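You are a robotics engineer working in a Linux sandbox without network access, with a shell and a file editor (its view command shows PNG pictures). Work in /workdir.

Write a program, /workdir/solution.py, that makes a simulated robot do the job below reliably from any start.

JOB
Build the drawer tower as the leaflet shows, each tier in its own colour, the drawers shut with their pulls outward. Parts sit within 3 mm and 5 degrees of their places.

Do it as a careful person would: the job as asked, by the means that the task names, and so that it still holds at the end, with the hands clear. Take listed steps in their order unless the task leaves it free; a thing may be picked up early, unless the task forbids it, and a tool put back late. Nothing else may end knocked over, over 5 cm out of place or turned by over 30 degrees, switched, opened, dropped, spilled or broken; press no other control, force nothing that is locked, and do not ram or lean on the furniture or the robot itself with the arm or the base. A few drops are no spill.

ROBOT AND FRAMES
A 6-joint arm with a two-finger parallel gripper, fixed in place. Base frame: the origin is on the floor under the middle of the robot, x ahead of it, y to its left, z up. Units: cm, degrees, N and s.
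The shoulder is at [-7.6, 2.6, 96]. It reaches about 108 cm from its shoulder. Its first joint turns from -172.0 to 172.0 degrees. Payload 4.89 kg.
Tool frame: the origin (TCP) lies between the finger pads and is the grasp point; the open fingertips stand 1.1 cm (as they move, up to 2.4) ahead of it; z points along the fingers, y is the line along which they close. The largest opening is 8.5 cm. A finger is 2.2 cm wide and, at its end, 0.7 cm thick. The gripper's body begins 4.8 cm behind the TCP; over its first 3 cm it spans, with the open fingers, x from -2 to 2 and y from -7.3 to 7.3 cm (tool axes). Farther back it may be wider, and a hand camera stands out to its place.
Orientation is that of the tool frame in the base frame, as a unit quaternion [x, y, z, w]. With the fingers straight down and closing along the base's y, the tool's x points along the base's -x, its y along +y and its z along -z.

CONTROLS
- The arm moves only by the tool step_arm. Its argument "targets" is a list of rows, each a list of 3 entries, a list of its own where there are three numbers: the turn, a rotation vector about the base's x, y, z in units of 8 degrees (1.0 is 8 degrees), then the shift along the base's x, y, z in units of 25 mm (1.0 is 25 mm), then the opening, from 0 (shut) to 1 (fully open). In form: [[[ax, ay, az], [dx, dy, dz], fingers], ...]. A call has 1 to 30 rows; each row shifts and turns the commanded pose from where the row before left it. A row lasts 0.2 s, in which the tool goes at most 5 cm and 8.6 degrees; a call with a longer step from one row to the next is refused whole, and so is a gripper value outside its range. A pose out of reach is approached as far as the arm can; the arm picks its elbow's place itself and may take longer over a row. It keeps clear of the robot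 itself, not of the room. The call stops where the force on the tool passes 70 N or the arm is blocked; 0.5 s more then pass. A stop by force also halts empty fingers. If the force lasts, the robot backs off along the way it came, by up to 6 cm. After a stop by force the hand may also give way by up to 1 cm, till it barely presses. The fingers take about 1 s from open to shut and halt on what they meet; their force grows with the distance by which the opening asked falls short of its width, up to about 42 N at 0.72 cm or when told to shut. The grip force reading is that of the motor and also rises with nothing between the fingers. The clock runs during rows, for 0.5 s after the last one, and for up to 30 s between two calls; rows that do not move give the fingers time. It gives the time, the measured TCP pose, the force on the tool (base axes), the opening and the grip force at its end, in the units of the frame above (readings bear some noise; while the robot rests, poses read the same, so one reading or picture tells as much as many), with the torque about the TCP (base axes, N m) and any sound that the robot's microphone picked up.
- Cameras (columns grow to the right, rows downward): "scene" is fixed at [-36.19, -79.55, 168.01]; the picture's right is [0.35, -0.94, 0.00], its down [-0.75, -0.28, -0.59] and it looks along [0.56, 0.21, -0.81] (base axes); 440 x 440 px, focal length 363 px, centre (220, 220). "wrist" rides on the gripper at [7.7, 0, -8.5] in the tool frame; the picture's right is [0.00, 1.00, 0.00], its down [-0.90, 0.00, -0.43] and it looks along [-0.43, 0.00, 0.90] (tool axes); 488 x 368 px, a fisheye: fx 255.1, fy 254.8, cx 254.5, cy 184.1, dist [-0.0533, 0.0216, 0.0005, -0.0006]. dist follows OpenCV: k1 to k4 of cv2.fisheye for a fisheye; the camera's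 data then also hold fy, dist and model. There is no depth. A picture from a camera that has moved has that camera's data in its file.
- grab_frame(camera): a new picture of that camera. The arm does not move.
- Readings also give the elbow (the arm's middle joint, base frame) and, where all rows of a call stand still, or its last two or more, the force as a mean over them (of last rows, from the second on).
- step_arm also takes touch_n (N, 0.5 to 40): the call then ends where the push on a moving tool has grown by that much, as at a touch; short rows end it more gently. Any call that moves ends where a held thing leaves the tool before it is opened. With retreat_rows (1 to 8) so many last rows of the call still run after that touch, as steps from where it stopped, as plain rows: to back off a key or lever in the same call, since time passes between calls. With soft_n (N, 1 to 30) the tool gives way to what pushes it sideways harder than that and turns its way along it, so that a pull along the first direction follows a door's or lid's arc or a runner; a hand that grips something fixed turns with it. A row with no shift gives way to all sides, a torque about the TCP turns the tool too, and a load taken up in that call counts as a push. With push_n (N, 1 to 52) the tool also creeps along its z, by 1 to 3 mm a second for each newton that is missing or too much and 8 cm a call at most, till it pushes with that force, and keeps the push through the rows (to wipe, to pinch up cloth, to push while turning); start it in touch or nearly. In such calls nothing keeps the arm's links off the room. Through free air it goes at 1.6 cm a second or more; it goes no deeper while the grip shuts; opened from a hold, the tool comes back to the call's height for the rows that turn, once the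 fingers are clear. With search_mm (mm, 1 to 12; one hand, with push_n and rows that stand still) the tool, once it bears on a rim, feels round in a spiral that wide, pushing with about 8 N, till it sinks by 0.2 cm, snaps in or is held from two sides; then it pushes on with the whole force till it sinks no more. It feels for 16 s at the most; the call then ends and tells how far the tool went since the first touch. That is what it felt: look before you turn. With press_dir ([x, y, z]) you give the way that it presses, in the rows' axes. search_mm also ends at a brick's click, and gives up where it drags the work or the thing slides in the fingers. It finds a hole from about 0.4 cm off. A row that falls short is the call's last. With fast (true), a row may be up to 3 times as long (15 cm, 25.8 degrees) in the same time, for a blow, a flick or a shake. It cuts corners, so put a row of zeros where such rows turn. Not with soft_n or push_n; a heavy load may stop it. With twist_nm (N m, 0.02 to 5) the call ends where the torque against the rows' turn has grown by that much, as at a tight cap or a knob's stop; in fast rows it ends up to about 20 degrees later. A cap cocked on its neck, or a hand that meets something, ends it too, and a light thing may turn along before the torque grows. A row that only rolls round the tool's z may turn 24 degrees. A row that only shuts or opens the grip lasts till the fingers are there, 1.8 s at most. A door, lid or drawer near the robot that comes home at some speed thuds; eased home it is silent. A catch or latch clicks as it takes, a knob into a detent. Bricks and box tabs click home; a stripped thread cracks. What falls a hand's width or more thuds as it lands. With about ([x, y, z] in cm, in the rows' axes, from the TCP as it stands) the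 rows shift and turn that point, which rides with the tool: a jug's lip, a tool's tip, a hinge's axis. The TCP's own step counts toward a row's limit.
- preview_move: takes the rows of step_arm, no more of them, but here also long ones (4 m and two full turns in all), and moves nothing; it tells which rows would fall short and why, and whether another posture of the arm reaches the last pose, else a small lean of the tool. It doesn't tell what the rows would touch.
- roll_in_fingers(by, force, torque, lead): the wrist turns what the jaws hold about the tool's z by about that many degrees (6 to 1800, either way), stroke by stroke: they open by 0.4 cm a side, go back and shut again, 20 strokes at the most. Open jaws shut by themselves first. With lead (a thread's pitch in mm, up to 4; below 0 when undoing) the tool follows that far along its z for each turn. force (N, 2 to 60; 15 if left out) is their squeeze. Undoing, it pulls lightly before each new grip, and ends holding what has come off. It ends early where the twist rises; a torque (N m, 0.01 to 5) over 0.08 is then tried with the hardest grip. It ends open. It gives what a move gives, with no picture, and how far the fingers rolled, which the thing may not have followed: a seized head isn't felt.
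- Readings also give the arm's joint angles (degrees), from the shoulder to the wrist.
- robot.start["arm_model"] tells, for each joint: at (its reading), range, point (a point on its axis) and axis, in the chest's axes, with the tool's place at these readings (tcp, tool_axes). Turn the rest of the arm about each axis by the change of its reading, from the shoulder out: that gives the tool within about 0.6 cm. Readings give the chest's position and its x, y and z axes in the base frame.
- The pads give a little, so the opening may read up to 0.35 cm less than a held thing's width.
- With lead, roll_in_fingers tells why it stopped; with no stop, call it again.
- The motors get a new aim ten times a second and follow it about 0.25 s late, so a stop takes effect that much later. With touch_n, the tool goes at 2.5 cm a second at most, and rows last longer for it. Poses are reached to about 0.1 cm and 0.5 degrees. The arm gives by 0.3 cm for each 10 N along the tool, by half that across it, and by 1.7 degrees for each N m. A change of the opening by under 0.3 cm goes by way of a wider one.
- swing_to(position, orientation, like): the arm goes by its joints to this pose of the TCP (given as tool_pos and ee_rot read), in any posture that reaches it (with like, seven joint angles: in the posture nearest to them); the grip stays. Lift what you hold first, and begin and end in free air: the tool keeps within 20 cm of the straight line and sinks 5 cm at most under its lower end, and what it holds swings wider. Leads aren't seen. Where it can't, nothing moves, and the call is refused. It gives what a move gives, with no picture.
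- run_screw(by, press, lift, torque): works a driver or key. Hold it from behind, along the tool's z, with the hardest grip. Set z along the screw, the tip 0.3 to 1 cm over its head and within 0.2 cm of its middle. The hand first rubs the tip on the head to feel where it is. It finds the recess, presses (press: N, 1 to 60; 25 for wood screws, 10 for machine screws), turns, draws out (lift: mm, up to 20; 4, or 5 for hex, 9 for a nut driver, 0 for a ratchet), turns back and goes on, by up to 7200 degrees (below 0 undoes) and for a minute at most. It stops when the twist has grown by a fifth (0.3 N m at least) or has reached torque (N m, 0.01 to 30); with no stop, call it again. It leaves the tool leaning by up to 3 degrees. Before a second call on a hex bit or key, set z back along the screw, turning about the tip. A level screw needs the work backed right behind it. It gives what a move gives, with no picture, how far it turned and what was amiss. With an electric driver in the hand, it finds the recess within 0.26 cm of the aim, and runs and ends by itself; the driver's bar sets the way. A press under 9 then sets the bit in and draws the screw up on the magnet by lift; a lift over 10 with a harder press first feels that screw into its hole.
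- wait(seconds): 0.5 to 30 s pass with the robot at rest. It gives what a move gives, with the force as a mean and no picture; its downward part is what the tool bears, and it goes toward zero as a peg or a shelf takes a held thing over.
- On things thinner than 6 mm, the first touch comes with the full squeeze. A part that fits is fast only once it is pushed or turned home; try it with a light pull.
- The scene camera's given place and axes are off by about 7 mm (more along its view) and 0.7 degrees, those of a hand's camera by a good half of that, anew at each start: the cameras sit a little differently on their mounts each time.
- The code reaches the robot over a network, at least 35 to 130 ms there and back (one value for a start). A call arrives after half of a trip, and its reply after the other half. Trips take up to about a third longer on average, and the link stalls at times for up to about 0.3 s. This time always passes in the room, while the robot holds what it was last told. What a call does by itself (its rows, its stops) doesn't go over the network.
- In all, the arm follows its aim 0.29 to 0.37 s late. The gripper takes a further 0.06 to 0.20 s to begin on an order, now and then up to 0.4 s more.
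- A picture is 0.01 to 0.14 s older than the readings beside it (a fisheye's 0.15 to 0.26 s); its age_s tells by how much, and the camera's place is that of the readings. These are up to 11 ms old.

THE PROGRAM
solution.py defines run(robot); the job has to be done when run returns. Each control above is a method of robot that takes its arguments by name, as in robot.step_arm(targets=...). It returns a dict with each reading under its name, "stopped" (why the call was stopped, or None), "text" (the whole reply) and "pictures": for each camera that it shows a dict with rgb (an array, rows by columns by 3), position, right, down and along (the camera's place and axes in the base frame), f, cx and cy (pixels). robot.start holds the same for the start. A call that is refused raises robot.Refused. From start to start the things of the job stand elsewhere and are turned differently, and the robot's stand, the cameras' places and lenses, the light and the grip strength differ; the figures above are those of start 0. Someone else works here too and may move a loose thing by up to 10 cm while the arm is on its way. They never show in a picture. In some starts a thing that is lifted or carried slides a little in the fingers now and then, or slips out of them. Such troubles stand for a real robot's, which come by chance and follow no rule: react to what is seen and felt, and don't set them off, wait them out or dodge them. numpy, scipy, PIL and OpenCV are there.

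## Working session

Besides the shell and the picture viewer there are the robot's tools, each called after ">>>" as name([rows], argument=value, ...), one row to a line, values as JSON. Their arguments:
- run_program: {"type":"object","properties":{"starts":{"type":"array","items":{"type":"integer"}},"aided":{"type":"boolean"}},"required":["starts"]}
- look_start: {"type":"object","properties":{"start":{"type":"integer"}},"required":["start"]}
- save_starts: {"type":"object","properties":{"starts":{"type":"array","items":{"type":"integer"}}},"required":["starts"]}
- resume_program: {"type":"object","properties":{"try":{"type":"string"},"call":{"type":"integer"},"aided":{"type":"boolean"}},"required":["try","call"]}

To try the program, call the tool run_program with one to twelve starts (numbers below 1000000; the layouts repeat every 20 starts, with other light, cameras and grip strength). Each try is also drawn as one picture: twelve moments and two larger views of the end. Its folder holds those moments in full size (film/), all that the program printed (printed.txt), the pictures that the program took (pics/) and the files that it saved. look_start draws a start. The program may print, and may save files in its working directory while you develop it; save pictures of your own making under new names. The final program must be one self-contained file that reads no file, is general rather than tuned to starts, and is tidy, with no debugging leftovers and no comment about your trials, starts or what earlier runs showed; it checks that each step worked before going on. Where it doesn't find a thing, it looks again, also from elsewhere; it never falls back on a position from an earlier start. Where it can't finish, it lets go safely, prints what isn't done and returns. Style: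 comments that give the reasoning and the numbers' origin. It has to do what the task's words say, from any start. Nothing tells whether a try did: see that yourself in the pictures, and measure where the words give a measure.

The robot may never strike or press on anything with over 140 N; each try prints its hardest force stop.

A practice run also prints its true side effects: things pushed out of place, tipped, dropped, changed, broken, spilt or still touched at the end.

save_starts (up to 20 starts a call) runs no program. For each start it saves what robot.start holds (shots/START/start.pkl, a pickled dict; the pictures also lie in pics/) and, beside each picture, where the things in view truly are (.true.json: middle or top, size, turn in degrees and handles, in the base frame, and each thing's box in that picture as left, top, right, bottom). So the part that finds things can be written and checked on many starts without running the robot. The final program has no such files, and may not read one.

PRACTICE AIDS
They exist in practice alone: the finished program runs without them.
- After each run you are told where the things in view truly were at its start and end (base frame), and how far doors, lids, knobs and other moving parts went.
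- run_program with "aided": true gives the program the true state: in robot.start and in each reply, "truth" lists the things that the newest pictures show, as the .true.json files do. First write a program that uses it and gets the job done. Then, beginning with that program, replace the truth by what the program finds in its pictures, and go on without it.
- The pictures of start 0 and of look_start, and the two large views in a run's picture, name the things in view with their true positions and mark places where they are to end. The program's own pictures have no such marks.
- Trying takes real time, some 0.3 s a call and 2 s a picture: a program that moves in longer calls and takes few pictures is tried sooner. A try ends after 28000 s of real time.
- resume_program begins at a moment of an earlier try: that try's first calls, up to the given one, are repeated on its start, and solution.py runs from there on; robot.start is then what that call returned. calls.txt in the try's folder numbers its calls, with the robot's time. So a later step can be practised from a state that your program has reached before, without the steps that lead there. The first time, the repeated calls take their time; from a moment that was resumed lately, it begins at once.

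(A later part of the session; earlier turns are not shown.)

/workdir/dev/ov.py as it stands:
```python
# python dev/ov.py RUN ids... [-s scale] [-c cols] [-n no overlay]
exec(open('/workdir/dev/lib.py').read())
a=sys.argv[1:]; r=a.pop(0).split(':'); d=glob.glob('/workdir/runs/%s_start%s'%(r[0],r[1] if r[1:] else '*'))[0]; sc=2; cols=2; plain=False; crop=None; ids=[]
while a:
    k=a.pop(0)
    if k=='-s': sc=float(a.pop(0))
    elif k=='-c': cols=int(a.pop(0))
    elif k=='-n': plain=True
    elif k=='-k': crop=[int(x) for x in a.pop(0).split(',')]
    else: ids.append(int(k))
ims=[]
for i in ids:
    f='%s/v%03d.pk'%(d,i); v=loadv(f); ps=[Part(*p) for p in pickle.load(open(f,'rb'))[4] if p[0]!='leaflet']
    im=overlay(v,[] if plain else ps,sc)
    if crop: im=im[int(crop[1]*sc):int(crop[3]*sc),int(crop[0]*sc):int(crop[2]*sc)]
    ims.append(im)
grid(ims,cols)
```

```bash
cd /workdir; cat src/40_vision.py
```

```text
# ---------------------------------------------------------------------------
# Measuring: the models' edges are fitted to the edges in the hand camera's pictures.
# ---------------------------------------------------------------------------

class View:
    """One picture. `mount` is shared by all views of a camera: its error on its mount."""

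    PALM_ROWS = 45      # the palm takes up so many of the hand camera's lowest rows

    def __init__(self, picture, mount, tool=None, gap=WIDEST):
        self.lens, self.tool, self.mount = picture, tool, mount
        self.given = shift(*picture["position"])
        self.given[:3, :3] = Rotation.from_matrix(
            np.column_stack([picture["right"], picture["down"], picture["along"]])).as_matrix()
        rgb = picture["rgb"].astype(np.float32)
        self.image = cv2.GaussianBlur(rgb * (0.8 / np.percentile(rgb.max(2), 90)), (0, 0), 0.6)
        self.hand = np.vstack([finger_boxes(gap), PALM - [0, 0, 0.8]]) + [[[-0.12], [0.12]]]    # the palm's rim is cut back
        self.nudge = np.eye(4)      # this picture's own small error of pose

    @property
    def camera(self):
        return self.given @ self.mount @ self.nudge

    def imagined_from(self, tool):
        """The same camera with the tool elsewhere, to tell what it would see."""
        view = copy.copy(self)
        view.tool, view.given = tool, tool @ inverse(self.tool) @ self.given
        return view

    def pixels(self, local):
        """Pinhole or fisheye projection of points in the camera's frame."""
        lens = self.lens
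        if "dist" not in lens:
            return local[:, :2] / local[:, 2:].clip(1e-6) * lens["f"] + [lens["cx"], lens["cy"]]
        off = np.hypot(local[:, 0], local[:, 1]) + 1e-9
        angle = np.arctan2(off, local[:, 2])
        scale = angle * np.polyval([*lens["dist"][::-1], 1], angle ** 2) / off
        return local[:, :2] * scale[:, None] * [lens["f"], lens["fy"]] + [lens["cx"], lens["cy"]]

    def uncovered(self):
        """1 for the pixels that the hand leaves free."""
        free = np.ones(self.image.shape[:2], np.float32)
        if self.tool is not None:
            for low, high in self.hand:
                corners = carry(inverse(self.given) @ self.tool, list(itertools.product(*zip(low, high))))
                if corners[:, 2].min() > 1:
                    cv2.fillConvexPoly(free, cv2.convexHull(self.pixels(corners).astype(np.int32)), 0)
            free[-self.PALM_ROWS:] = 0      # too near for its corners to give its outline
        return cv2.erode(free, np.ones((15, 15)))

    def project(self, points):
        """Pixels of base-frame points, and which lie in the picture, clear of its black rim."""
        local = carry(inverse(self.camera), points)
        uv = self.pixels(local)
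        inside = ((uv > 5) & (uv < np.array(self.image.shape[1::-1]) - 6)).all(1)
        return uv, inside & (local[:, 2] > 0.6 * np.linalg.norm(local, axis=1))

    def visible(self, points, parts):
        """Which points are in the picture and hidden by neither the hand nor one of the parts."""
        seen, eye = self.project(points)[1], self.camera[:3, 3]
        solids = [] if self.tool is None else [(self.tool, self.hand)]
        if seen.any():
            middle = points[seen].mean(0)
            spread, ray = np.linalg.norm(points[seen] - middle, axis=1).max(), middle - eye
            for part in parts:
                share = np.clip((part.middle - eye) @ ray / (ray @ ray), 0, 1)
                if length(eye + share * ray - part.middle) < spread + part.shape.radius:
                    solids.append((part.pose, part.shape.boxes))
        for pose, boxes in solids:
            back = inverse(pose)
            seen[seen] = ~ray_blocked(carry(back, eye), carry(back, points[seen]), boxes)
        return seen

    def colours(self, uv):
        uv = uv.astype(np.float32)
        return cv2.remap(self.image, uv[..., 0], uv[..., 1], cv2.INTER_CUBIC, borderMode=cv2.BORDER_REPLICATE)


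class Edges:
    """The edge points of some parts that one view should show."""

    CLEAR = 0.07    # a change of colour per pixel from which on an edge counts in full

    def __init__(self, view, parts, others):
        self.view, self.parts, self.picked = view, parts, []
        for part in parts:
            shape = part.shape
            # Farther than 20 cm, every second point will do.
            every = 1 if length(part.middle - view.camera[:3, 3]) < 20 else 2
            index = np.arange(0, len(shape.points), every)
            points = carry(part.pose, shape.points[index] + 0.012 * shape.outward[index])
            keep = view.visible(points, [*parts, *others])
            if part.kind == "divider":      # the holder hides its lower half
                keep &= points[:, 2] > TABLE + 2.6
            self.picked.append(index[keep])
        self.count = sum(map(len, self.picked))
        if self.count:
            self.place()
            self._weigh()

    def gather(self, value):
        return np.concatenate([value(part)[index] for part, index in zip(self.parts, self.picked)])

    def place(self):
        """Where the points fall now, and how many pixels they move across their edge per cm."""
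        self.points = self.gather(lambda p: carry(p.pose, p.shape.points))
        along = self.gather(lambda p: p.shape.along @ p.pose[:3, :3].T)
        camera = self.view.camera
        local = carry(inverse(camera), self.points)
        self.uv = self.view.pixels(local)
        slope = np.stack([self.view.pixels(local + 1e-3 * camera[a, :3]) - self.uv for a in range(3)], 2) * 1e3
        tangent = np.einsum("nij,nj->ni", slope, along)
        self.stretch = np.linalg.norm(tangent, axis=1) + 1e-9
        self.tangent = tangent / self.stretch[:, None]
        self.normal = self.tangent[:, ::-1] * [-1, 1]
        self.gain = np.einsum("ni,nij->nj", self.normal, slope)

    def _weigh(self):
        """Inner edges are faint, edges seen end-on say little, and close pairs blur into one."""
        self.weight = np.where(self.gather(lambda p: p.shape.outer), 1, 0.3)
        self.weight *= np.minimum(1, self.stretch / np.linalg.norm(self.gain, axis=1).clip(1e-6) * 1.3)
        line = self.gather(lambda p: p.shape.line + 1e5 * self.parts.index(p))
        a, b = cKDTree(self.uv).query_pairs(4.5, output_type="ndarray").T
        close = ((line[a] != line[b]) & (np.abs((self.tangent[a] * self.tangent[b]).sum(1)) > 0.85)
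                 & (np.abs(((self.uv[a] - self.uv[b]) * self.normal[a]).sum(1)) < 2.4))
        self.crowded = np.isin(np.arange(self.count), np.r_[a[close], b[close]])
        self.best = self.weight * np.where(self.crowded, 0.15, 1) / 0.4 ** 2     # a good point is within 0.4 px

    def jacobian(self, frame):
        """Pixels across the edge per cm and degree of a twist in `frame`."""
        R = frame[:3, :3]
        return np.c_[self.gain @ R, np.radians(np.cross(self.points - frame[:3, 3], self.gain) @ R)]

    def profiles(self, reach):
        """The change of colour across each edge point, every half pixel up to `reach` pixels away."""
        steps = np.arange(-2 * reach - 1, 2 * reach + 2) / 2
        lines = self.uv[:, None] + self.normal[:, None] * steps[:, None]
        colour = sum(self.view.colours(lines + side * self.tangent[:, None]) for side in (-1.2, 0, 1.2)) / 3
        return np.linalg.norm(colour[:, 2:] - colour[:, :-2], axis=2)

    def match(self, reach):
        """For each point: the way to the likeliest edge in the picture, and how clear that is (0 to 1)."""
        change = self.profiles(reach + 1)
        steps = np.arange(1, change.shape[1] - 1) / 2 - reach - 1
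        inner = change[:, 1:-1]
        score = ((inner >= change[:, :-2]) & (inner > change[:, 2:])) * np.sqrt(inner) * np.exp(-(steps / reach) ** 2 * 1.4)
        best, rows = score.argmax(1), np.arange(self.count)
        before, peak, after = (change[rows, best + i] for i in range(3))
        way = steps[best] + 0.25 * (before - after) / np.minimum(before - 2 * peak + after, -1e-9)
        return way, np.minimum(1, peak / self.CLEAR) * (score.max(1) > 0)

    def residuals(self, reach):
        """Ways to the edges with their least-squares weights."""
        way, clear = self.match(reach)
        robust = np.clip(1 - (way / (0.8 * reach)) ** 2, 0, 1) ** 2
        return way, self.best * clear ** 2 * robust


def edges_of(parts, views, others):
    return [edges for edges in (Edges(view, parts, others) for view in views) if edges.count >= 8]


def move(parts, frame, six):
    """Move the parts as one by a twist in `frame`; returns the frame moved along."""
    moved = frame @ twist(six)
    for part in parts:
        part.pose = moved @ inverse(frame) @ part.pose
    return moved


def scan(parts, views, others, frame, spans):
    """Try all twists on a grid within `spans` and take the one that puts most points on edges.

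    Thin walls have edges a few pixels apart, between which a plain fit would get caught.
    """
    found = edges_of(parts, views, others)
    if not found:
        return frame
    slopes = np.vstack([edges.jacobian(frame) for edges in found])
    reach = int(min(45, np.percentile(np.abs(slopes) @ spans, 80))) + 2
    change = np.vstack([edges.profiles(reach) for edges in found])
    weight = np.concatenate([edges.weight * np.where(edges.crowded, 0.5, 1) * edges.gather(lambda p: p.shape.rarity)
                             for edges in found])
    gain = change / (change + Edges.CLEAR) * weight[:, None]
    every = len(gain) // 500 + 1
    gain, slopes = np.pad(gain[::every], ((0, 0), (1, 1))), slopes[::every]
    # One step of the grid moves the points by about 1.2 px, or more if the grid would be too large.
    steps = spans * np.sqrt((slopes ** 2).mean(0)) / 1.2
    while np.prod(2 * np.ceil(steps) + 1) > 20000:
        steps *= 0.9
    grid = np.stack(np.meshgrid(*[np.linspace(-s, s, 2 * int(np.ceil(n)) + 1) for s, n in zip(spans, steps)]), -1)
    grid = grid.reshape(-1, 6).astype(np.float32)
    scores = np.zeros(len(grid))
    for row, slope in zip(gain, slopes.astype(np.float32)):
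        scores += row[np.clip((2 * (grid @ slope + reach) + 1.5).astype(int), 0, len(row) - 1)]
    scores *= 1 - 0.03 * (np.abs(grid) / np.maximum(spans, 1e-6)).max(1)    # in doubt, stay near
    return move(parts, frame, grid[scores.argmax()].astype(float))


def fit(parts, views, others, frame, sigmas, spans=None, reaches=(4, 3, 2, 2)):
    """Move the parts as one onto their edges. `sigmas` tell how far each twist in `frame` may be off."""
    prior, stiffness = frame, 1 / np.array(sigmas, float) ** 2
    if spans is not None:
        frame = scan(parts, views, others, frame, np.array(spans, float))
    found = edges_of(parts, views, others)
    for reach in reaches:
        # Points share their errors in runs along an edge, so they count a fifth each.
        normal, right = np.diag(stiffness), -stiffness * untwist(inverse(prior) @ frame)
        for edges in found:
            edges.place()
            slopes, (way, weight) = edges.jacobian(frame), edges.residuals(reach)
            normal += 0.2 * slopes.T @ (slopes * weight[:, None])
            right += 0.2 * slopes.T @ (weight * way)
        frame = move(parts, frame, np.linalg.solve(normal, right))
    return np.sqrt(np.diag(np.linalg.inv(normal)))


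def tally(parts, views, others):
    """How much of the parts' edges the pictures show within a pixel of its place, and how much they should."""
    hit = total = 0
    for edges in edges_of(parts, views, others):
        way, clear = edges.match(2)
        near = np.abs(way) < np.where(edges.crowded, 1.5, 1.0)
        weight = edges.weight * edges.gather(lambda p: p.shape.rarity)
        hit += (weight * near * np.clip(2.5 * clear - 0.35, 0, 1)).sum()
        total += weight.sum()
    return hit, total


def support(parts, views, others):
    hit, total = tally(parts, views, others)
    return hit / (total + 0.5)


def steady_fit(parts, views, others):
    """Copies of standing parts, fitted as one but held near their known place."""
    trials = [part.at(part.pose) for part in parts]
    fit(trials, views, others, parts[0].pose, (0.1, 0.1, 1e-3, 1e-3, 1e-3, 0.4), reaches=(3, 2, 2))
    return trials


def nudge_of(parts, views, others):
    """The motion by which standing parts have been pushed out of their known place.

    A view that shows little of them can be fitted in many ways, so only a clearly better place counts.
    """
    frame, same, moved = parts[0].pose, steady_fit(parts, views, others), [part.at(part.pose) for part in parts]
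    fit(moved, views, others, frame, (0.5, 0.5, 1e-3, 1e-3, 1e-3, 3), (0.8, 0.8, 0, 0, 0, 3))
    scores = support(same, views, others), support(moved, views, others)
    change = untwist(inverse(same[0].pose) @ moved[0].pose)
    clear = (np.abs(change) > (0.12, 0.12, 0.2, 1.2, 1.2, 1.2)).any() and scores[1] > scores[0] + 0.08
    log("  nudge", views[0].id, np.round(scores, 2), "MOVED", change[[0, 1, 5]]) if clear else None
    return moved[0].pose @ inverse(frame) if clear else np.eye(4)


def grip_frame(part, pads):
    """Axes at the pads' middle: y is the line along which they close, z the held part's own."""
    frame = pads.copy()
    frame[:3, 2] = part.pose[:3, 2]
    frame[:3, 0] = np.cross(frame[:3, 1], frame[:3, 2])
    frame[:3, 1] = np.cross(frame[:3, 2], frame[:3, 0])
    frame[:3, :3] /= np.linalg.norm(frame[:3, :3], axis=0)
    return frame


def track_edgewise(part, view, frame):
    """Fit a side or divider in the fingers, from the pose in which it was taken. True if it has moved.

    The camera sees it edge-on, so only its few short cross edges tell how it lies in its own plane.
    """
    shape, reach = part.shape, 50
    view.before = part.pose  # log
    fit([part], [view], [], frame, (1e-3, 0.08, 1e-3, 0.5, 1e-3, 0.4), (0, 0.17, 0, 0, 0, 0), (3, 2, 2))
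    cross = np.abs(shape.along[:, 0]) > 0.5
    corners, first = np.unique((shape.points + 0.012 * shape.outward)[cross] * (0, 1, 1), axis=0, return_index=True)
    seen = ~ray_blocked(carry(inverse(part.pose), view.camera[:3, 3]), corners, shape.boxes)
    points = carry(part.pose, corners[seen])
    uv = view.project(points)[0]
    columns = uv[:, None] + np.arange(-2 * reach - 1, 2 * reach + 2)[:, None] * [0, 0.5]
    colour = np.mean([view.colours(columns + [across, 0]) for across in np.linspace(-1, 1, 7) * 8 * shape.high[0]], 0)
    change = np.linalg.norm(colour[:, 2:] - colour[:, :-2], axis=2)
    sharp = np.maximum(0, change - 0.8 * cv2.blur(change, (13, 1)))     # shadows change the colour slowly
    worth = sharp / (sharp + 0.012) * np.where(shape.outer[cross][first][seen], 1, 0.6)[:, None]
    if part.kind == "divider":      # it has three such edges at most, but nothing else has its colour
        own = colour_masks(colour[:, 1:-1])[part.colour]
        for end, inward in ((uv[:, 1].argmin(), 1), (uv[:, 1].argmax(), -1)):
            worth[end] += 1.5 * (np.convolve(own[end], inward * np.sign(np.arange(8, -9, -1)) / 8, "same"))
    worth *= columns[:, 1:-1, 1] < len(view.image) - view.PALM_ROWS

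    loose = 0.8 + 1.2 * abs(carry(inverse(frame), part.middle)[0])      # held off balance, it pivots more
    aside, down, pivot = (axis.ravel() for axis in np.meshgrid(
        np.arange(-12, 13) / 40, np.arange(-4, 45) / 20, np.arange(-18, 19) / 6 * loose))
    local = carry(inverse(frame), points)
    flat = (local[:, 0] + 1j * local[:, 2]) * np.exp(-1j * np.radians(pivot))[:, None] + (aside - 1j * down)[:, None]
    moved = np.dstack([flat.real, np.broadcast_to(local[:, 1], flat.shape), flat.imag])
    ways = view.project(carry(frame, moved.reshape(-1, 3)))[0][:, 1].reshape(flat.shape) - uv[:, 1]
    scores = worth[np.arange(len(uv)), np.round(2 * (ways + reach)).astype(int).clip(0, 4 * reach)].sum(1)
    # The edges are rounded, so a part that has not moved may seem 1.5 mm too high and a little turned.
    steady = (down < 0.06) & (np.abs(pivot) < 0.7)
    scores += 0.3 * steady - 0.15 * ((aside / 0.07) ** 2 + (pivot / loose) ** 2 + np.abs(down))
    best = scores.argmax()
    log("  edgewise", view.id, part, len(uv), round(scores[best], 1), np.array([aside[best], down[best], pivot[best]]), "" if steady[best] else "MOVED", untwist(inverse(view.before) @ part.pose)[[0, 4, 5]])
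    six = np.array([aside[best], 0, -down[best], 0, pivot[best], 0])
    move([part], frame, six * (1, 0, 0, 0, 0, 0) if steady[best] else six)
    return not steady[best]


def track_held(part, view, others, frame, usual):
    """Fit any other part in the fingers, from the pose in which it was last seen and had the `usual` support.

    It can only slide down, pivot if it is held off balance and, if it is a plate that has slid, droop.
    """
    lever = carry(inverse(frame), part.middle)
    swing, droop = 2.5 * lever[0], -5 * np.sign(lever[1]) * (part.kind in ("base", "deck"))
    steady = part.at(part.pose)
    fit([steady], [view], others, frame, (0.04, 0.05, 0.03, 0.4, 0.2, 0.3), reaches=(3, 2, 2))
    trials = [(support([steady], [view], others) + 0.05, steady)]
    slides = (0.2, 0.8, 1.4, 2.0) if trials[0][0] < usual else ()
    for slide, pivot in itertools.product(slides, (0, 1, 2) if abs(swing) > 2 else (0,)):
        there = frame @ shift(z=-slide) @ turn(droop * (slide > 1), pivot * swing)
        trial = part.at(there @ inverse(frame) @ part.pose)
        loose = 0.6 + abs(droop) * (slide > 1), 1 + abs(swing) / 2
        fit([trial], [view], others, there, (0.04 + abs(swing) / 80, 0.06 + loose[0] / 30, 0.4, *loose, 0.5),
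            (abs(swing) / 80, 0, 0.35, loose[0] - 0.6, loose[1], 0))
        trials.append((support([trial], [view], others), trial))
    best = max(trials, key=lambda pair: pair[0])
    log("  held", view.id, part, round(usual, 2), round(trials[0][0] - .05, 2), round(best[0], 2), "" if best is trials[0] else "MOVED", untwist(inverse(frame) @ best[1].pose @ inverse(part.pose) @ frame))
    part.pose = best[1].pose


def colour_masks(rgb):
    """Which of the kit's colours each pixel has; wide enough for any of the cameras' casts."""
    r, g, b = np.moveaxis(np.asarray(rgb, np.float32) + 0.02, -1, 0)
    most, least = np.maximum(np.maximum(r, g), b), np.minimum(np.minimum(r, g), b)
    return {"pink": (r > 1.3 * g) & (b > 1.05 * g) & (r > b),
            "blue": (b > 1.4 * r) & (g > 1.1 * r) & (b > g),
            "yellow": (g > 1.6 * b) & (r > 0.95 * g) & (r < 1.45 * g),
            "white": (most < 1.35 * least) & (most > 0.2),
            "bright": (most < 1.35 * least) * np.clip((most - 0.45) / 0.15, 0, 1)}


def colour_share(part, views, others):
    """The share of the part's visible surface that has its colour."""
    spots, hits = carry(part.pose, part.shape.spots), [False]
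    if part.kind == "divider":
        spots = spots[spots[:, 2] > TABLE + 2.6]
    for view in views:
        seen = spots[view.visible(spots, [part, *others])]
        if len(seen):
            hits += list(colour_masks(view.colours(view.project(seen)[0][None]))[part.colour][0])
    return np.mean(hits)


def resting_frame(part):
    """Level axes at the part's middle, with y along the part's own."""
    along = part.pose[:3, 1 if abs(part.pose[2, 1]) < 0.7 else 2]
    return shift(*part.middle) @ turn(z=np.degrees(np.arctan2(-along[0], along[1])))


def align(view, parts):
    """Search for the camera's error in this one view, so that no edge is taken for its neighbour."""
    trials = [part.at(part.pose) for part in parts]
    fit(trials, [view], [], shift(*np.mean([part.middle for part in parts], 0)),
        (1, 1, 0.5, 0.2, 0.2, 0.6), (1.3, 1.3, 0.6, 0, 0, 0), (3, 2, 2))
    view.nudge = inverse(view.given @ view.mount) @ parts[0].pose @ inverse(trials[0].pose) @ view.camera


def calibrate(parts, views, reaches, height_sigma):
    """Fit the camera's mounting error together with the resting parts' places, over many views."""
    mount, size = views[0].mount, 6 + 6 * (len(parts) + len(views))
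    # The mount is off by some 4 mm and 0.4 degrees, a reading by 0.3 mm and 0.06 degrees.
    stiffness = 1 / np.r_[[0.5] * 3, [0.6] * 3, [5, 5, height_sigma, 1e-3, 1e-3, 20] * len(parts),
                          ([0.03] * 3 + [0.06] * 3) * len(views)] ** 2
    for reach in reaches:
        now = np.r_[untwist(mount), np.zeros(6 * len(parts)), *[untwist(view.nudge) for view in views]]
        normal, right = np.diag(stiffness), -stiffness * now
        for i, part in enumerate(parts):
            for edges in edges_of([part], views, [p for p in parts if p is not part]):
                way, weight = edges.residuals(reach)
                if weight.sum() < 0.2 * edges.best.sum():       # the part was moved before or since this view
                    continue
                of_camera = -edges.jacobian(edges.view.camera)
                slopes = np.c_[of_camera, edges.jacobian(resting_frame(part)), of_camera]
                index = (6 * np.array([0, 1 + i, 1 + len(parts) + views.index(edges.view)])[:, None] + range(6)).ravel()
                normal[np.ix_(index, index)] += 0.2 * slopes.T @ (slopes * weight[:, None])
                right[index] += 0.2 * slopes.T @ (weight * way)
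        step = np.linalg.solve(normal, right).reshape(size // 6, 6)
        mount[:] = mount @ twist(step[0])
        for part, six in zip(parts, step[1:]):
            move([part], resting_frame(part), six)
        for view, six in zip(views, step[1 + len(parts):]):
            view.nudge = view.nudge @ twist(six)
```

```bash
cd /workdir; ls runs | tail -20; ls runs/042_start1013 | grep -v '^v[0-9]' | head -60; awk '/STEP 17/,0' runs/042_start1013/log.txt | cut -c1-200 | head -80
```

```text
037_start1013
037_start1017
038_start1017
039_start1034
039_start1037
040_start1037
041_start1037
041_start1046
042_start1003
042_start1004
042_start1006
042_start1007
042_start1008
042_start1009
042_start1012
042_start1013
042_start1017
042_start1019
042_start1022
042_start1034
calls.txt
film
film.png
log.txt
pics
printed.txt
s00.st
s01.st
s02.st
s03.st
s04.st
s05.st
s06.st
s07.st
s08.st
s09.st
s10.st
s11.st
s12.st
s13.st
s14.st
s15.st
s16.st
s17.st
s18.st
solution.py
t170.st
STEP 17 ('cup', 'pink') 1072.0 call 677
plan pink cup 3.0 [-89.41  41.03  98.13 161.25  69.17 138.77] [-58.86  35.82  71.97 109.85 119.94 -94.12]
  refit 120 pink cup 0.0 0.0 [ 0.27  0.67  0.   -0.    0.   -0.34]
TROUBLE the pink cup does not stand as it was last seen call 680 1081.1
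  track 121 blue top 0.94 [ 0.   -0.05  0.13]
  refit 123 pink cup 0.0 0.0 [-0.03 -0.16  0.    0.    0.    0.03]
around [ 28.88 -71.29  77.  ] 3 lacking []
search: lacking []
plan pink cup 3.0 [-80.87  64.9   37.44  78.77 109.12 143.11] [-72.45  22.83  99.82 151.52  81.46 -15.08]
  refit 126 pink cup 0.66 0.0 [-0.14  0.65  0.01 -0.   -0.    0.45]
  gripped 4.26 28.6 [-0.21 -0.07  2.86] [-0.13 -0.   -0.03 -0.23  0.01 -0.15]
  taken 127 pink cup [-0.03  0.16  0.02  0.01  0.08 -0.18]
  lifted 4.26 [ 0.09  0.23 -0.45] 1129.2
  held 128 pink cup 0.39 0.36 0.41  [ 0.01  0.01  0.    0.11 -0.01 -0.08]
  held 129 pink cup 0.39 0.34 0.54 MOVED [-0.02  0.03  0.19 -0.08  2.71 -0.  ]
  track 129 blue top 0.92 [-0.04  0.04 -0.04]
  seat [-0.1  -0.08  1.45 -0.13 -0.12  0.03] 4.26
  seat [ 0.02 -0.    1.44  0.14  0.14  0.06] 4.26
  held 130 pink cup 0.39 0.55 0.6  [-0.02 -0.01 -0.02 -0.09  0.05  0.  ]
  seat [ 0.07  0.02  1.42 -0.18 -0.21  0.04] 4.26
  held 131 pink cup 0.39 0.53 0.58  [ 0.    0.01  0.   -0.05  0.02  0.02]
  seat [ 0.03 -0.05  1.42  0.01  0.11  0.11] 4.26
  seat [ 0.04 -0.04  1.42  0.06  0.01  0.08] 4.26
  held 132 pink cup 0.39 0.56 0.61  [-0.03  0.01 -0.01  0.01  0.06  0.  ]
  seat [ 0.08 -0.02  1.42 -0.04  0.01 -0.45] 4.26
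  seat [0.   0.04 1.41 0.01 0.02 0.08] 4.26
  held 133 pink cup 0.39 0.58 0.63  [ 0.02  0.01  0.01 -0.02  0.01  0.05]
  seat [ 0.05 -0.01  1.45  0.   -0.    0.13] 4.26
  held 134 pink cup 0.39 0.56 0.61  [-0.   -0.01  0.   -0.06  0.02  0.03]
  seat [-0.01 -0.04  1.44 -0.02 -0.06  0.17] 4.26
  held 135 pink cup 0.39 0.54 0.59  [-0.01 -0.01 -0.01 -0.13  0.03 -0.01]
  held 136 pink cup 0.39 0.55 0.6  [ 0.02 -0.    0.02  0.03 -0.01  0.03]
  track 136 blue top 0.92 [ 0.   -0.   -0.04]
  seat [0.01 0.01 1.46 0.26 0.03 0.12] 4.26
  held 137 pink cup 0.39 0.54 0.59  [-0.01  0.01 -0.    0.04  0.03  0.  ]
  seat [-0.01 -0.03  1.47  0.09  0.11  0.14] 4.26
  held 138 pink cup 0.39 0.55 0.6  [-0.03  0.01 -0.02  0.03  0.04  0.  ]
  seat [-0.   -0.    1.41 -0.28 -0.12 -0.42] 4.26
  held 139 pink cup 0.39 0.58 0.63  [0.   0.01 0.   0.07 0.01 0.01]
  seat [-0.01  0.06  1.45  0.25 -0.2   0.14] 4.26
  held 140 pink cup 0.39 0.56 0.61  [ 0.   -0.    0.   -0.05  0.02  0.03]
  seat [ 0.02 -0.05  1.42  0.06 -0.22  0.24] 4.26
  held 141 pink cup 0.39 0.51 0.56  [-0.01 -0.   -0.01  0.    0.03 -0.06]
  seat [ 0.05 -0.11  1.41 -0.39 -0.12 -0.01] 4.26
  seat [-0.02 -0.07  1.4  -0.34 -0.22 -0.04] 4.26
  held 142 pink cup 0.39 0.51 0.56  [ 0.02  0.02  0.01 -0.01  0.02 -0.07]
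  held 143 pink cup 0.39 0.52 0.57  [ 0.01  0.    0.01 -0.11  0.   -0.01]
  track 143 blue top 0.92 [ 0.02 -0.04  0.07]
  seat [ 0.01 -0.1   1.45 -0.15 -0.1   0.25] 4.26
  seat [ 0.03  0.02  1.45  0.1   0.1  -0.39] 4.26
  held 144 pink cup 0.39 0.51 0.56  [-0.01  0.01 -0.   -0.06  0.01 -0.07]
  seat [-0.03  0.08  1.47  0.14  0.04  0.08] 4.26
  seat [ 0.04 -0.    1.48  0.14  0.04  0.08] 4.26
  held 145 pink cup 0.39 0.53 0.58  [-0.02  0.   -0.01 -0.09  0.02 -0.01]
  seat [ 0.05 -0.    1.43 -0.03 -0.    0.08] 4.26
  held 146 pink cup 0.39 0.49 0.54  [ 0.01  0.01  0.01  0.09 -0.   -0.1 ]
  seat [-0.07 -0.09  1.46 -0.03  0.09 -0.02] 4.26
  seat [ 0.02 -0.01  1.46  0.15  0.06 -0.08] 4.26
  held 147 pink cup 0.39 0.51 0.56  [ 0.    0.01  0.    0.07  0.02 -0.08]
  seat [ 0.04  0.03 -0.13  0.45 -0.02  0.01] 4.26
  track 148 blue top 0.91 [ 0.01  0.   -0.09]
  check 148 pink cup 0.88 [ 0.15 -0.25  0.15  0.26 -0.05  0.02]
  track 149 pink base 0.87 [ 0.   -0.08  0.02]
  check 149 pink wide drawer 0.94 [-0.11 -0.31 -0.01 -1.27 -0.05  0.01]
  pushed  0.05 [ 0.3  0.3 -0.6]
  track 150 pink base 0.84 [-0.02  0.04  0.05]
  check 150 pink wide drawer 0.9 [-0.08 -0.13  0.01 -0.32 -0.11 -0.02]
  track 151 white deck 0.87 [-0.04 -0.    0.  ]
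  check 151 white small drawer 0.92 [ 0.11 -0.01  0.04 -0.91  0.08 -0.59]
  track 151 white deck 0.88 [-0. -0. -0.]
  check 151 white small drawer 0.91 [-0.04  0.    0.02 -0.85 -0.32  0.18]
  track 152 blue deck 0.89 [0.09 0.04 0.  ]
  check 152 blue small drawer 0.9 [ 0.05 -0.21  0.02 -1.18 -0.25 -0.42]
  track 152 blue deck 0.88 [ 0.    0.02 -0.01]
  check 152 blue small drawer 0.96 [-0.08 -0.01  0.   -0.04 -0.15  0.08]
  pushed  -0.11 [-0.9 -0.5  0.6]
  track 153 blue deck 0.9 [-0.01 -0.03 -0.15]
  check 153 blue small drawer 0.89 [ 0.01  0.08 -0.   -0.24 -0.02 -0.27]
  track 153 blue deck 0.9 [-0.   -0.   -0.01]
  check 153 blue small drawer 0.9 [-0.04  0.01 -0.   -0.41  0.15  0.03]
```

```bash
cd /workdir; python dev/ov.py 042:1013 126 127 128 129 143 148 -s 1.6 -c 3
```

```text
(no output)
```

View /workdir/v/a.png

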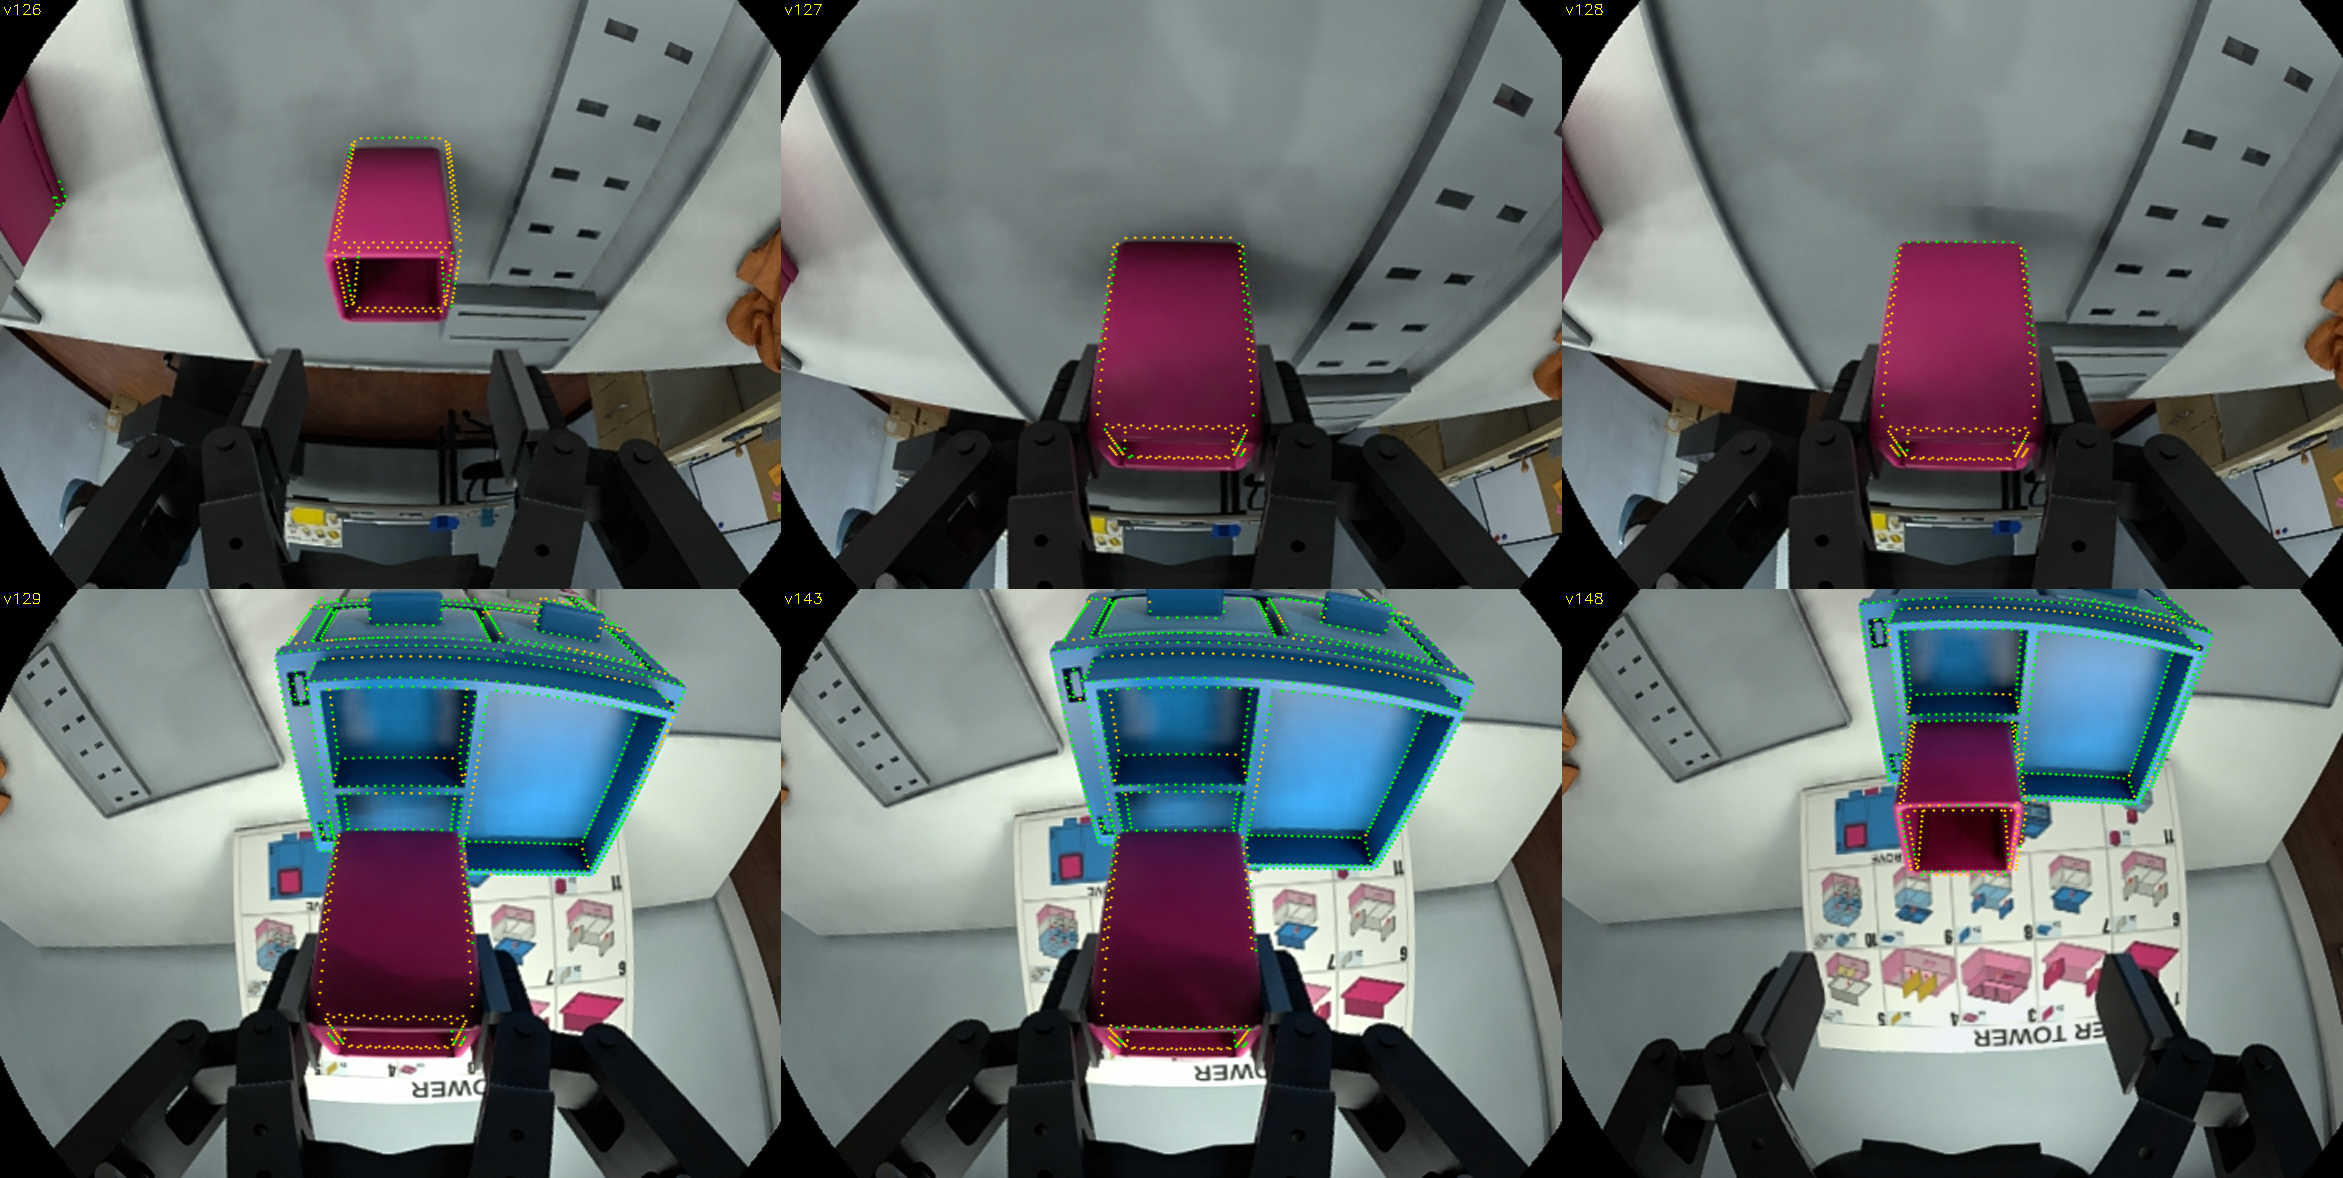

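```bash
cd /workdir; for d in runs/042_start*; do echo $d; awk '/STEP 17/,0' $d/log.txt | grep -E 'cup|gripped' | grep -v held | cut -c1-150 | head -9; awk '/STEP 17/,0' $d/log.txt | grep -E 'seat' | tail -1; done; grep -h -i -A8 'cup' shots/1013/*.true.json shots/1013/pics/*.true.json 2>/dev/null | head -30; cat dev/lib.py
```

```text
runs/042_start1003
STEP 17 ('cup', 'pink') 895.9 call 540
plan pink cup 3.0 [-99.95  40.02  99.8  160.7   67.96 135.48] [ -56.49   33.08   80.68  131.45  114.63 -127.44]
  refit 99 pink cup 0.81 0.0 [-0.06  0.09  0.01 -0.   -0.    0.23]
  gripped 4.25 33.0 [-0.23  0.13 -0.1 ] [-0.07 -0.18  0.08 -0.14 -0.14 -0.01]
  taken 100 pink cup [ 0.02 -0.03  0.04  0.04 -0.1  -0.25]
  check 103 pink cup 0.85 [-0.01 -0.02  0.11  0.15  0.43  0.17]
  seat [ 0.04 -0.02  0.13 -0.27 -0.4   0.25] 4.25
runs/042_start1004
STEP 17 ('cup', 'pink') 989.8 call 560
plan pink cup 0.0 [-69.12  39.55  87.51 127.07  90.   123.87] [-47.05  19.61  91.66 111.27  90.   -15.9 ]
  refit 106 pink cup 0.77 0.0 [0.05 0.14 0.01 0.   0.   1.6 ]
  gripped 4.24 43.5 [0.21 0.1  0.31] [-0.02  0.01 -0.06 -0.11  0.01  0.02]
  taken 107 pink cup [-0.04 -0.08  0.07  0.13  0.01  0.13]
  check 110 pink cup 0.85 [ 0.04 -0.02  0.12  0.33 -0.37 -0.42]
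  seat [-0.04  0.02  0.13 -0.04  0.05 -0.05] 4.24
runs/042_start1006
STEP 17 ('cup', 'pink') 1048.2 call 627
plan pink cup 2.0 [-97.04  65.01  37.38  90.26 106.02 127.92] [-74.68  21.23  96.6  137.12  84.6  -15.04]
  refit 117 pink cup 0.73 0.0 [ 0.07  0.18  0.01 -0.   -0.   -1.33]
  gripped 4.24 38.8 [ 0.06 -0.19 -0.07] [-0.01 -0.18 -0.07 -0.16  0.24  0.07]
  taken 118 pink cup [-0.02 -0.08  0.03 -0.02  0.09  0.24]
  check 121 pink cup 0.88 [ 0.05 -0.09  0.22  0.16  0.23 -0.88]
  seat [ 0.12  0.03  0.13 -0.1  -0.22 -0.1 ] 4.24
runs/042_start1007
STEP 17 ('cup', 'pink') 924.6 call 570
plan pink cup 2.0 [-92.38  20.03 129.58 157.26  71.47 112.91] [-68.03  19.39  99.19 137.79  84.34 164.21]
  refit 107 pink cup 0.79 0.0 [0.02 0.08 0.02 0.   0.   2.17]
  gripped 4.24 25.8 [-0.03 -0.15  0.17] [-0.11  0.02 -0.01  0.24 -0.09 -0.1 ]
  taken 108 pink cup [-0.08 -0.03  0.03  0.01  0.07  0.  ]
  check 111 pink cup 0.82 [-0.07  0.06  0.07  0.94 -0.04  0.23]
  seat [-0.11 -0.01  0.11 -0.06  0.39 -0.1 ] 4.24
runs/042_start1008
STEP 17 ('cup', 'pink') 950.1 call 560
plan pink cup 2.0 [-88.92  13.27 141.75 164.22  72.16 117.85] [-73.    21.35  96.44 137.09  84.68 165.17]
  refit 105 pink cup 0.76 0.0 [ 0.06 -0.25  0.02  0.    0.    1.15]
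  gripped 4.25 42.9 [ 0.18  0.08 -0.12] [-0.14  0.04  0.09  0.06 -0.04  0.04]
  taken 106 pink cup [-0.07 -0.    0.05  0.03  0.11 -0.18]
  check 109 pink cup 0.82 [ 0.05 -0.08  0.17 -0.79  0.04 -0.11]
  seat [ 0.04  0.03  0.15 -0.09 -0.09 -0.14] 4.25
runs/042_start1009
STEP 17 ('cup', 'pink') 963.5 call 590
plan pink cup 2.0 [-103.55   73.42   20.48   82.19  106.33  126.39] [-72.2   21.21  96.67 137.23  84.82 -14.43]
  refit 108 pink cup 0.72 0.0 [ 0.15  0.13  0.01  0.    0.   -2.2 ]
  gripped 4.25 41.9 [-0.16  0.    2.48] [-0.06  0.18 -0.2  -0.04  0.25 -0.17]
  taken 109 pink cup [-0.05  0.13 -0.01  0.03 -0.02 -0.06]
  check 112 pink cup 0.83 [-0.05  0.01  0.18  0.16  0.11  0.1 ]
  seat [-0.05  0.15  0.03  0.06 -0.14 -0.16] 4.25
runs/042_start1012
STEP 17 ('cup', 'pink') 947.7 call 550
plan pink cup 1.0 [-105.32   45.57   77.99  125.57   80.2   101.64] [-66.73  19.21  95.17 123.97  87.13 163.47]
  refit 101 pink cup 0.77 0.0 [ 0.1   0.14  0.02  0.    0.   -1.57]
  gripped 4.22 33.1 [0.12 0.13 0.07] [0.06 0.05 0.05 0.11 0.15 0.01]
  taken 102 pink cup [ 0.03 -0.02  0.06  0.05  0.05 -0.23]
  check 105 pink cup 0.91 [-0.08 -0.03  0.2   0.03 -0.31 -0.43]
  seat [-0.03  0.01 -0.21  0.16  0.3  -0.22] 4.22
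runs/042_start1013
STEP 17 ('cup', 'pink') 1072.0 call 677
plan pink cup 3.0 [-89.41  41.03  98.13 161.25  69.17 138.77] [-58.86  35.82  71.97 109.85 119.94 -94.12]
  refit 120 pink cup 0.0 0.0 [ 0.27  0.67  0.   -0.    0.   -0.34]
TROUBLE the pink cup does not stand as it was last seen call 680 1081.1
  refit 123 pink cup 0.0 0.0 [-0.03 -0.16  0.    0.    0.    0.03]
plan pink cup 3.0 [-80.87  64.9   37.44  78.77 109.12 143.11] [-72.45  22.83  99.82 151.52  81.46 -15.08]
  refit 126 pink cup 0.66 0.0 [-0.14  0.65  0.01 -0.   -0.    0.45]
  gripped 4.26 28.6 [-0.21 -0.07  2.86] [-0.13 -0.   -0.03 -0.23  0.01 -0.15]
  taken 127 pink cup [-0.03  0.16  0.02  0.01  0.08 -0.18]
  seat [ 0.04  0.03 -0.13  0.45 -0.02  0.01] 4.26
runs/042_start1017
STEP 17 ('cup', 'pink') 920.6 call 556
plan pink cup 3.0 [-107.04   50.66   78.04  147.69   66.33  130.6 ] [-60.12  37.88  68.24 107.48 119.97 -92.72]
  refit 103 pink cup 0.75 0.0 [ 0.08  0.27  0.02  0.   -0.    0.56]
  gripped 4.24 36.8 [0.25 0.17 0.26] [ 0.22 -0.1   0.12  0.03 -0.06 -0.05]
  taken 104 pink cup [ 0.01 -0.02  0.08  0.03 -0.07  0.03]
  check 107 pink cup 0.9 [ 0.08  0.03  0.1   0.62  0.07 -0.42]
  seat [ 0.14 -0.08  0.2  -0.02 -0.17 -0.04] 4.24
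runs/042_start1019
STEP 17 ('cup', 'pink') 922.6 call 567
plan pink cup 2.0 [-96.35  24.69 119.24 146.92  70.22  98.79] [-74.87  21.27  96.55 137.09  84.56 164.82]
  refit 108 pink cup 0.8 0.0 [-0.01  0.12  0.    0.   -0.    0.65]
  gripped 4.26 38.3 [ 0.24 -0.06  0.25] [-0.09  0.14 -0.04  0.1  -0.09 -0.03]
  taken 109 pink cup [-0.02  0.   -0.02  0.01  0.02 -0.14]
  check 112 pink cup 0.88 [ 0.02 -0.05  0.14 -0.77 -0.12  0.03]
  seat [0.   0.07 0.06 0.12 0.14 0.07] 4.26
runs/042_start1022
STEP 17 ('cup', 'pink') 918.1 call 532
plan pink cup 3.0 [-101.49   65.74   39.82   98.19   60.84   75.15] [-54.56  49.69  47.63  99.34 119.94 -94.04]
  refit 105 pink cup 0.81 0.0 [ 0.09  0.24  0.01  0.   -0.    3.06]
  gripped 4.24 23.4 [ 0.17 -0.03  0.16] [-0.06  0.03  0.01 -0.2  -0.06 -0.05]
  taken 106 pink cup [-0.    0.04  0.12 -0.01 -0.04  0.05]
  check 109 pink cup 0.9 [-0.   -0.02  0.13  0.03  0.32 -0.23]
  seat [ 0.03 -0.02  0.25  0.05 -0.17 -0.17] 4.24
runs/042_start1034
STEP 17 ('cup', 'pink') 945.9 call 548
plan pink cup 1.0 [-88.07  36.23  96.45 139.85  83.01 135.98] [-68.66  19.06  95.35 124.02  87.2  163.88]
  refit 101 pink cup 0.05 0.0 [-0.53 -0.35  0.    0.   -0.   -0.12]
TROUBLE the pink cup does not stand as it was last seen call 551 955.0
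  refit 106 pink cup 0.05 0.0 [-0.12  0.69 -0.    0.    0.   -0.18]
plan pink cup 1.0 [-85.18  42.75  79.53 114.64  96.48 139.92] [-68.67  19.03  95.39 124.03  87.2  -16.11]
  refit 107 pink cup 0.79 0.0 [-0.05 -0.06  0.02  0.   -0.    0.69]
  gripped 4.23 23.7 [0.07 0.08 0.26] [0.02 0.09 0.08 0.12 0.1  0.  ]
  taken 108 pink cup [-0.01  0.11  0.03 -0.01 -0.04  0.05]
  seat [ 0.06  0.01  0.11  0.11 -0.2  -0.09] 4.23
import os; os.environ['OMP_NUM_THREADS']='1'; os.environ['OPENBLAS_NUM_THREADS']='1'
import pickle,glob,json,time,sys
for _f in sorted(glob.glob('/workdir/src/*.py')): exec(compile(open(_f).read(),_f,'exec'))
np.set_printoptions(precision=2,suppress=True,linewidth=170)
def tp(r):
    T=shift(*r['tool_pos']); T[:3,:3]=Rotation.from_quat(r['ee_rot']).as_matrix(); return T
def loadv(f,mount=None):
    d=pickle.load(open(f,'rb'))
    if isinstance(d,dict): v=View(d['pictures']['wrist'],np.eye(4) if mount is None else mount,tp(d))
    else: v=View(d[0],d[3] if mount is None else mount,d[1],d[2])
    v.id=f[-6:-3]; v.name=f.split('/')[-1].split('.')[0]; return v
def ray(v,u,w):
    c=v.lens; K=np.array([[c['f'],0,c['cx']],[0,c['fy'],c['cy']],[0,0,1]])
    x=cv2.fisheye.undistortPoints(np.array([[[u,w]]],float),K,np.array(c['dist']))[0,0]; r=v.camera[:3,:3]@[x[0],x[1],1]; return v.camera[:3,3],r/length(r)
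def tri(rs):
    A=sum(np.eye(3)-np.outer(r,r) for o,r in rs); b=sum((np.eye(3)-np.outer(r,r))@o for o,r in rs); return np.linalg.solve(A,b)
def overlay(v,parts,sc=2,others=(),hand=False):
    im=cv2.resize(v.lens['rgb'][...,::-1],None,fx=sc,fy=sc,interpolation=cv2.INTER_CUBIC)
    for p in parts:
        e=Edges(v,[p],[q for q in [*parts,*others] if q is not p])
        if e.count:
            way,w=e.residuals(2)
            for u,ww in zip(e.uv,w/e.weight.clip(.01)): cv2.circle(im,tuple(np.round(((u+.5)*sc-.5)*16).astype(int)),12,(0,255,0) if ww>.5 else (0,200,255),-1,cv2.LINE_AA,4)
    if hand:
        for lo,hi in v.hand-[[[-.12],[.12]]]:
            uv,ok=v.project(carry(v.tool,np.array(list(itertools.product(*zip(lo,hi))))))
            cv2.polylines(im,[cv2.convexHull((uv*sc).astype(np.int32))],True,(0,0,255),1)
    cv2.putText(im,getattr(v,'name',''),(3,14),0,.5,(0,255,255),1)
    return im
def grid(ims,cols,out='/workdir/v/a.png'):
    ims=list(ims)
    while len(ims)%cols: ims.append(np.zeros_like(ims[0]))
    cv2.imwrite(out,np.vstack([np.hstack(ims[i:i+cols]) for i in range(0,len(ims),cols)]))
```

```bash
cd /workdir; python dev/ov.py 042:1013 126 127 148 -s 4 -c 3 -n -k 170,70,320,310
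```

```text
(no output)
```

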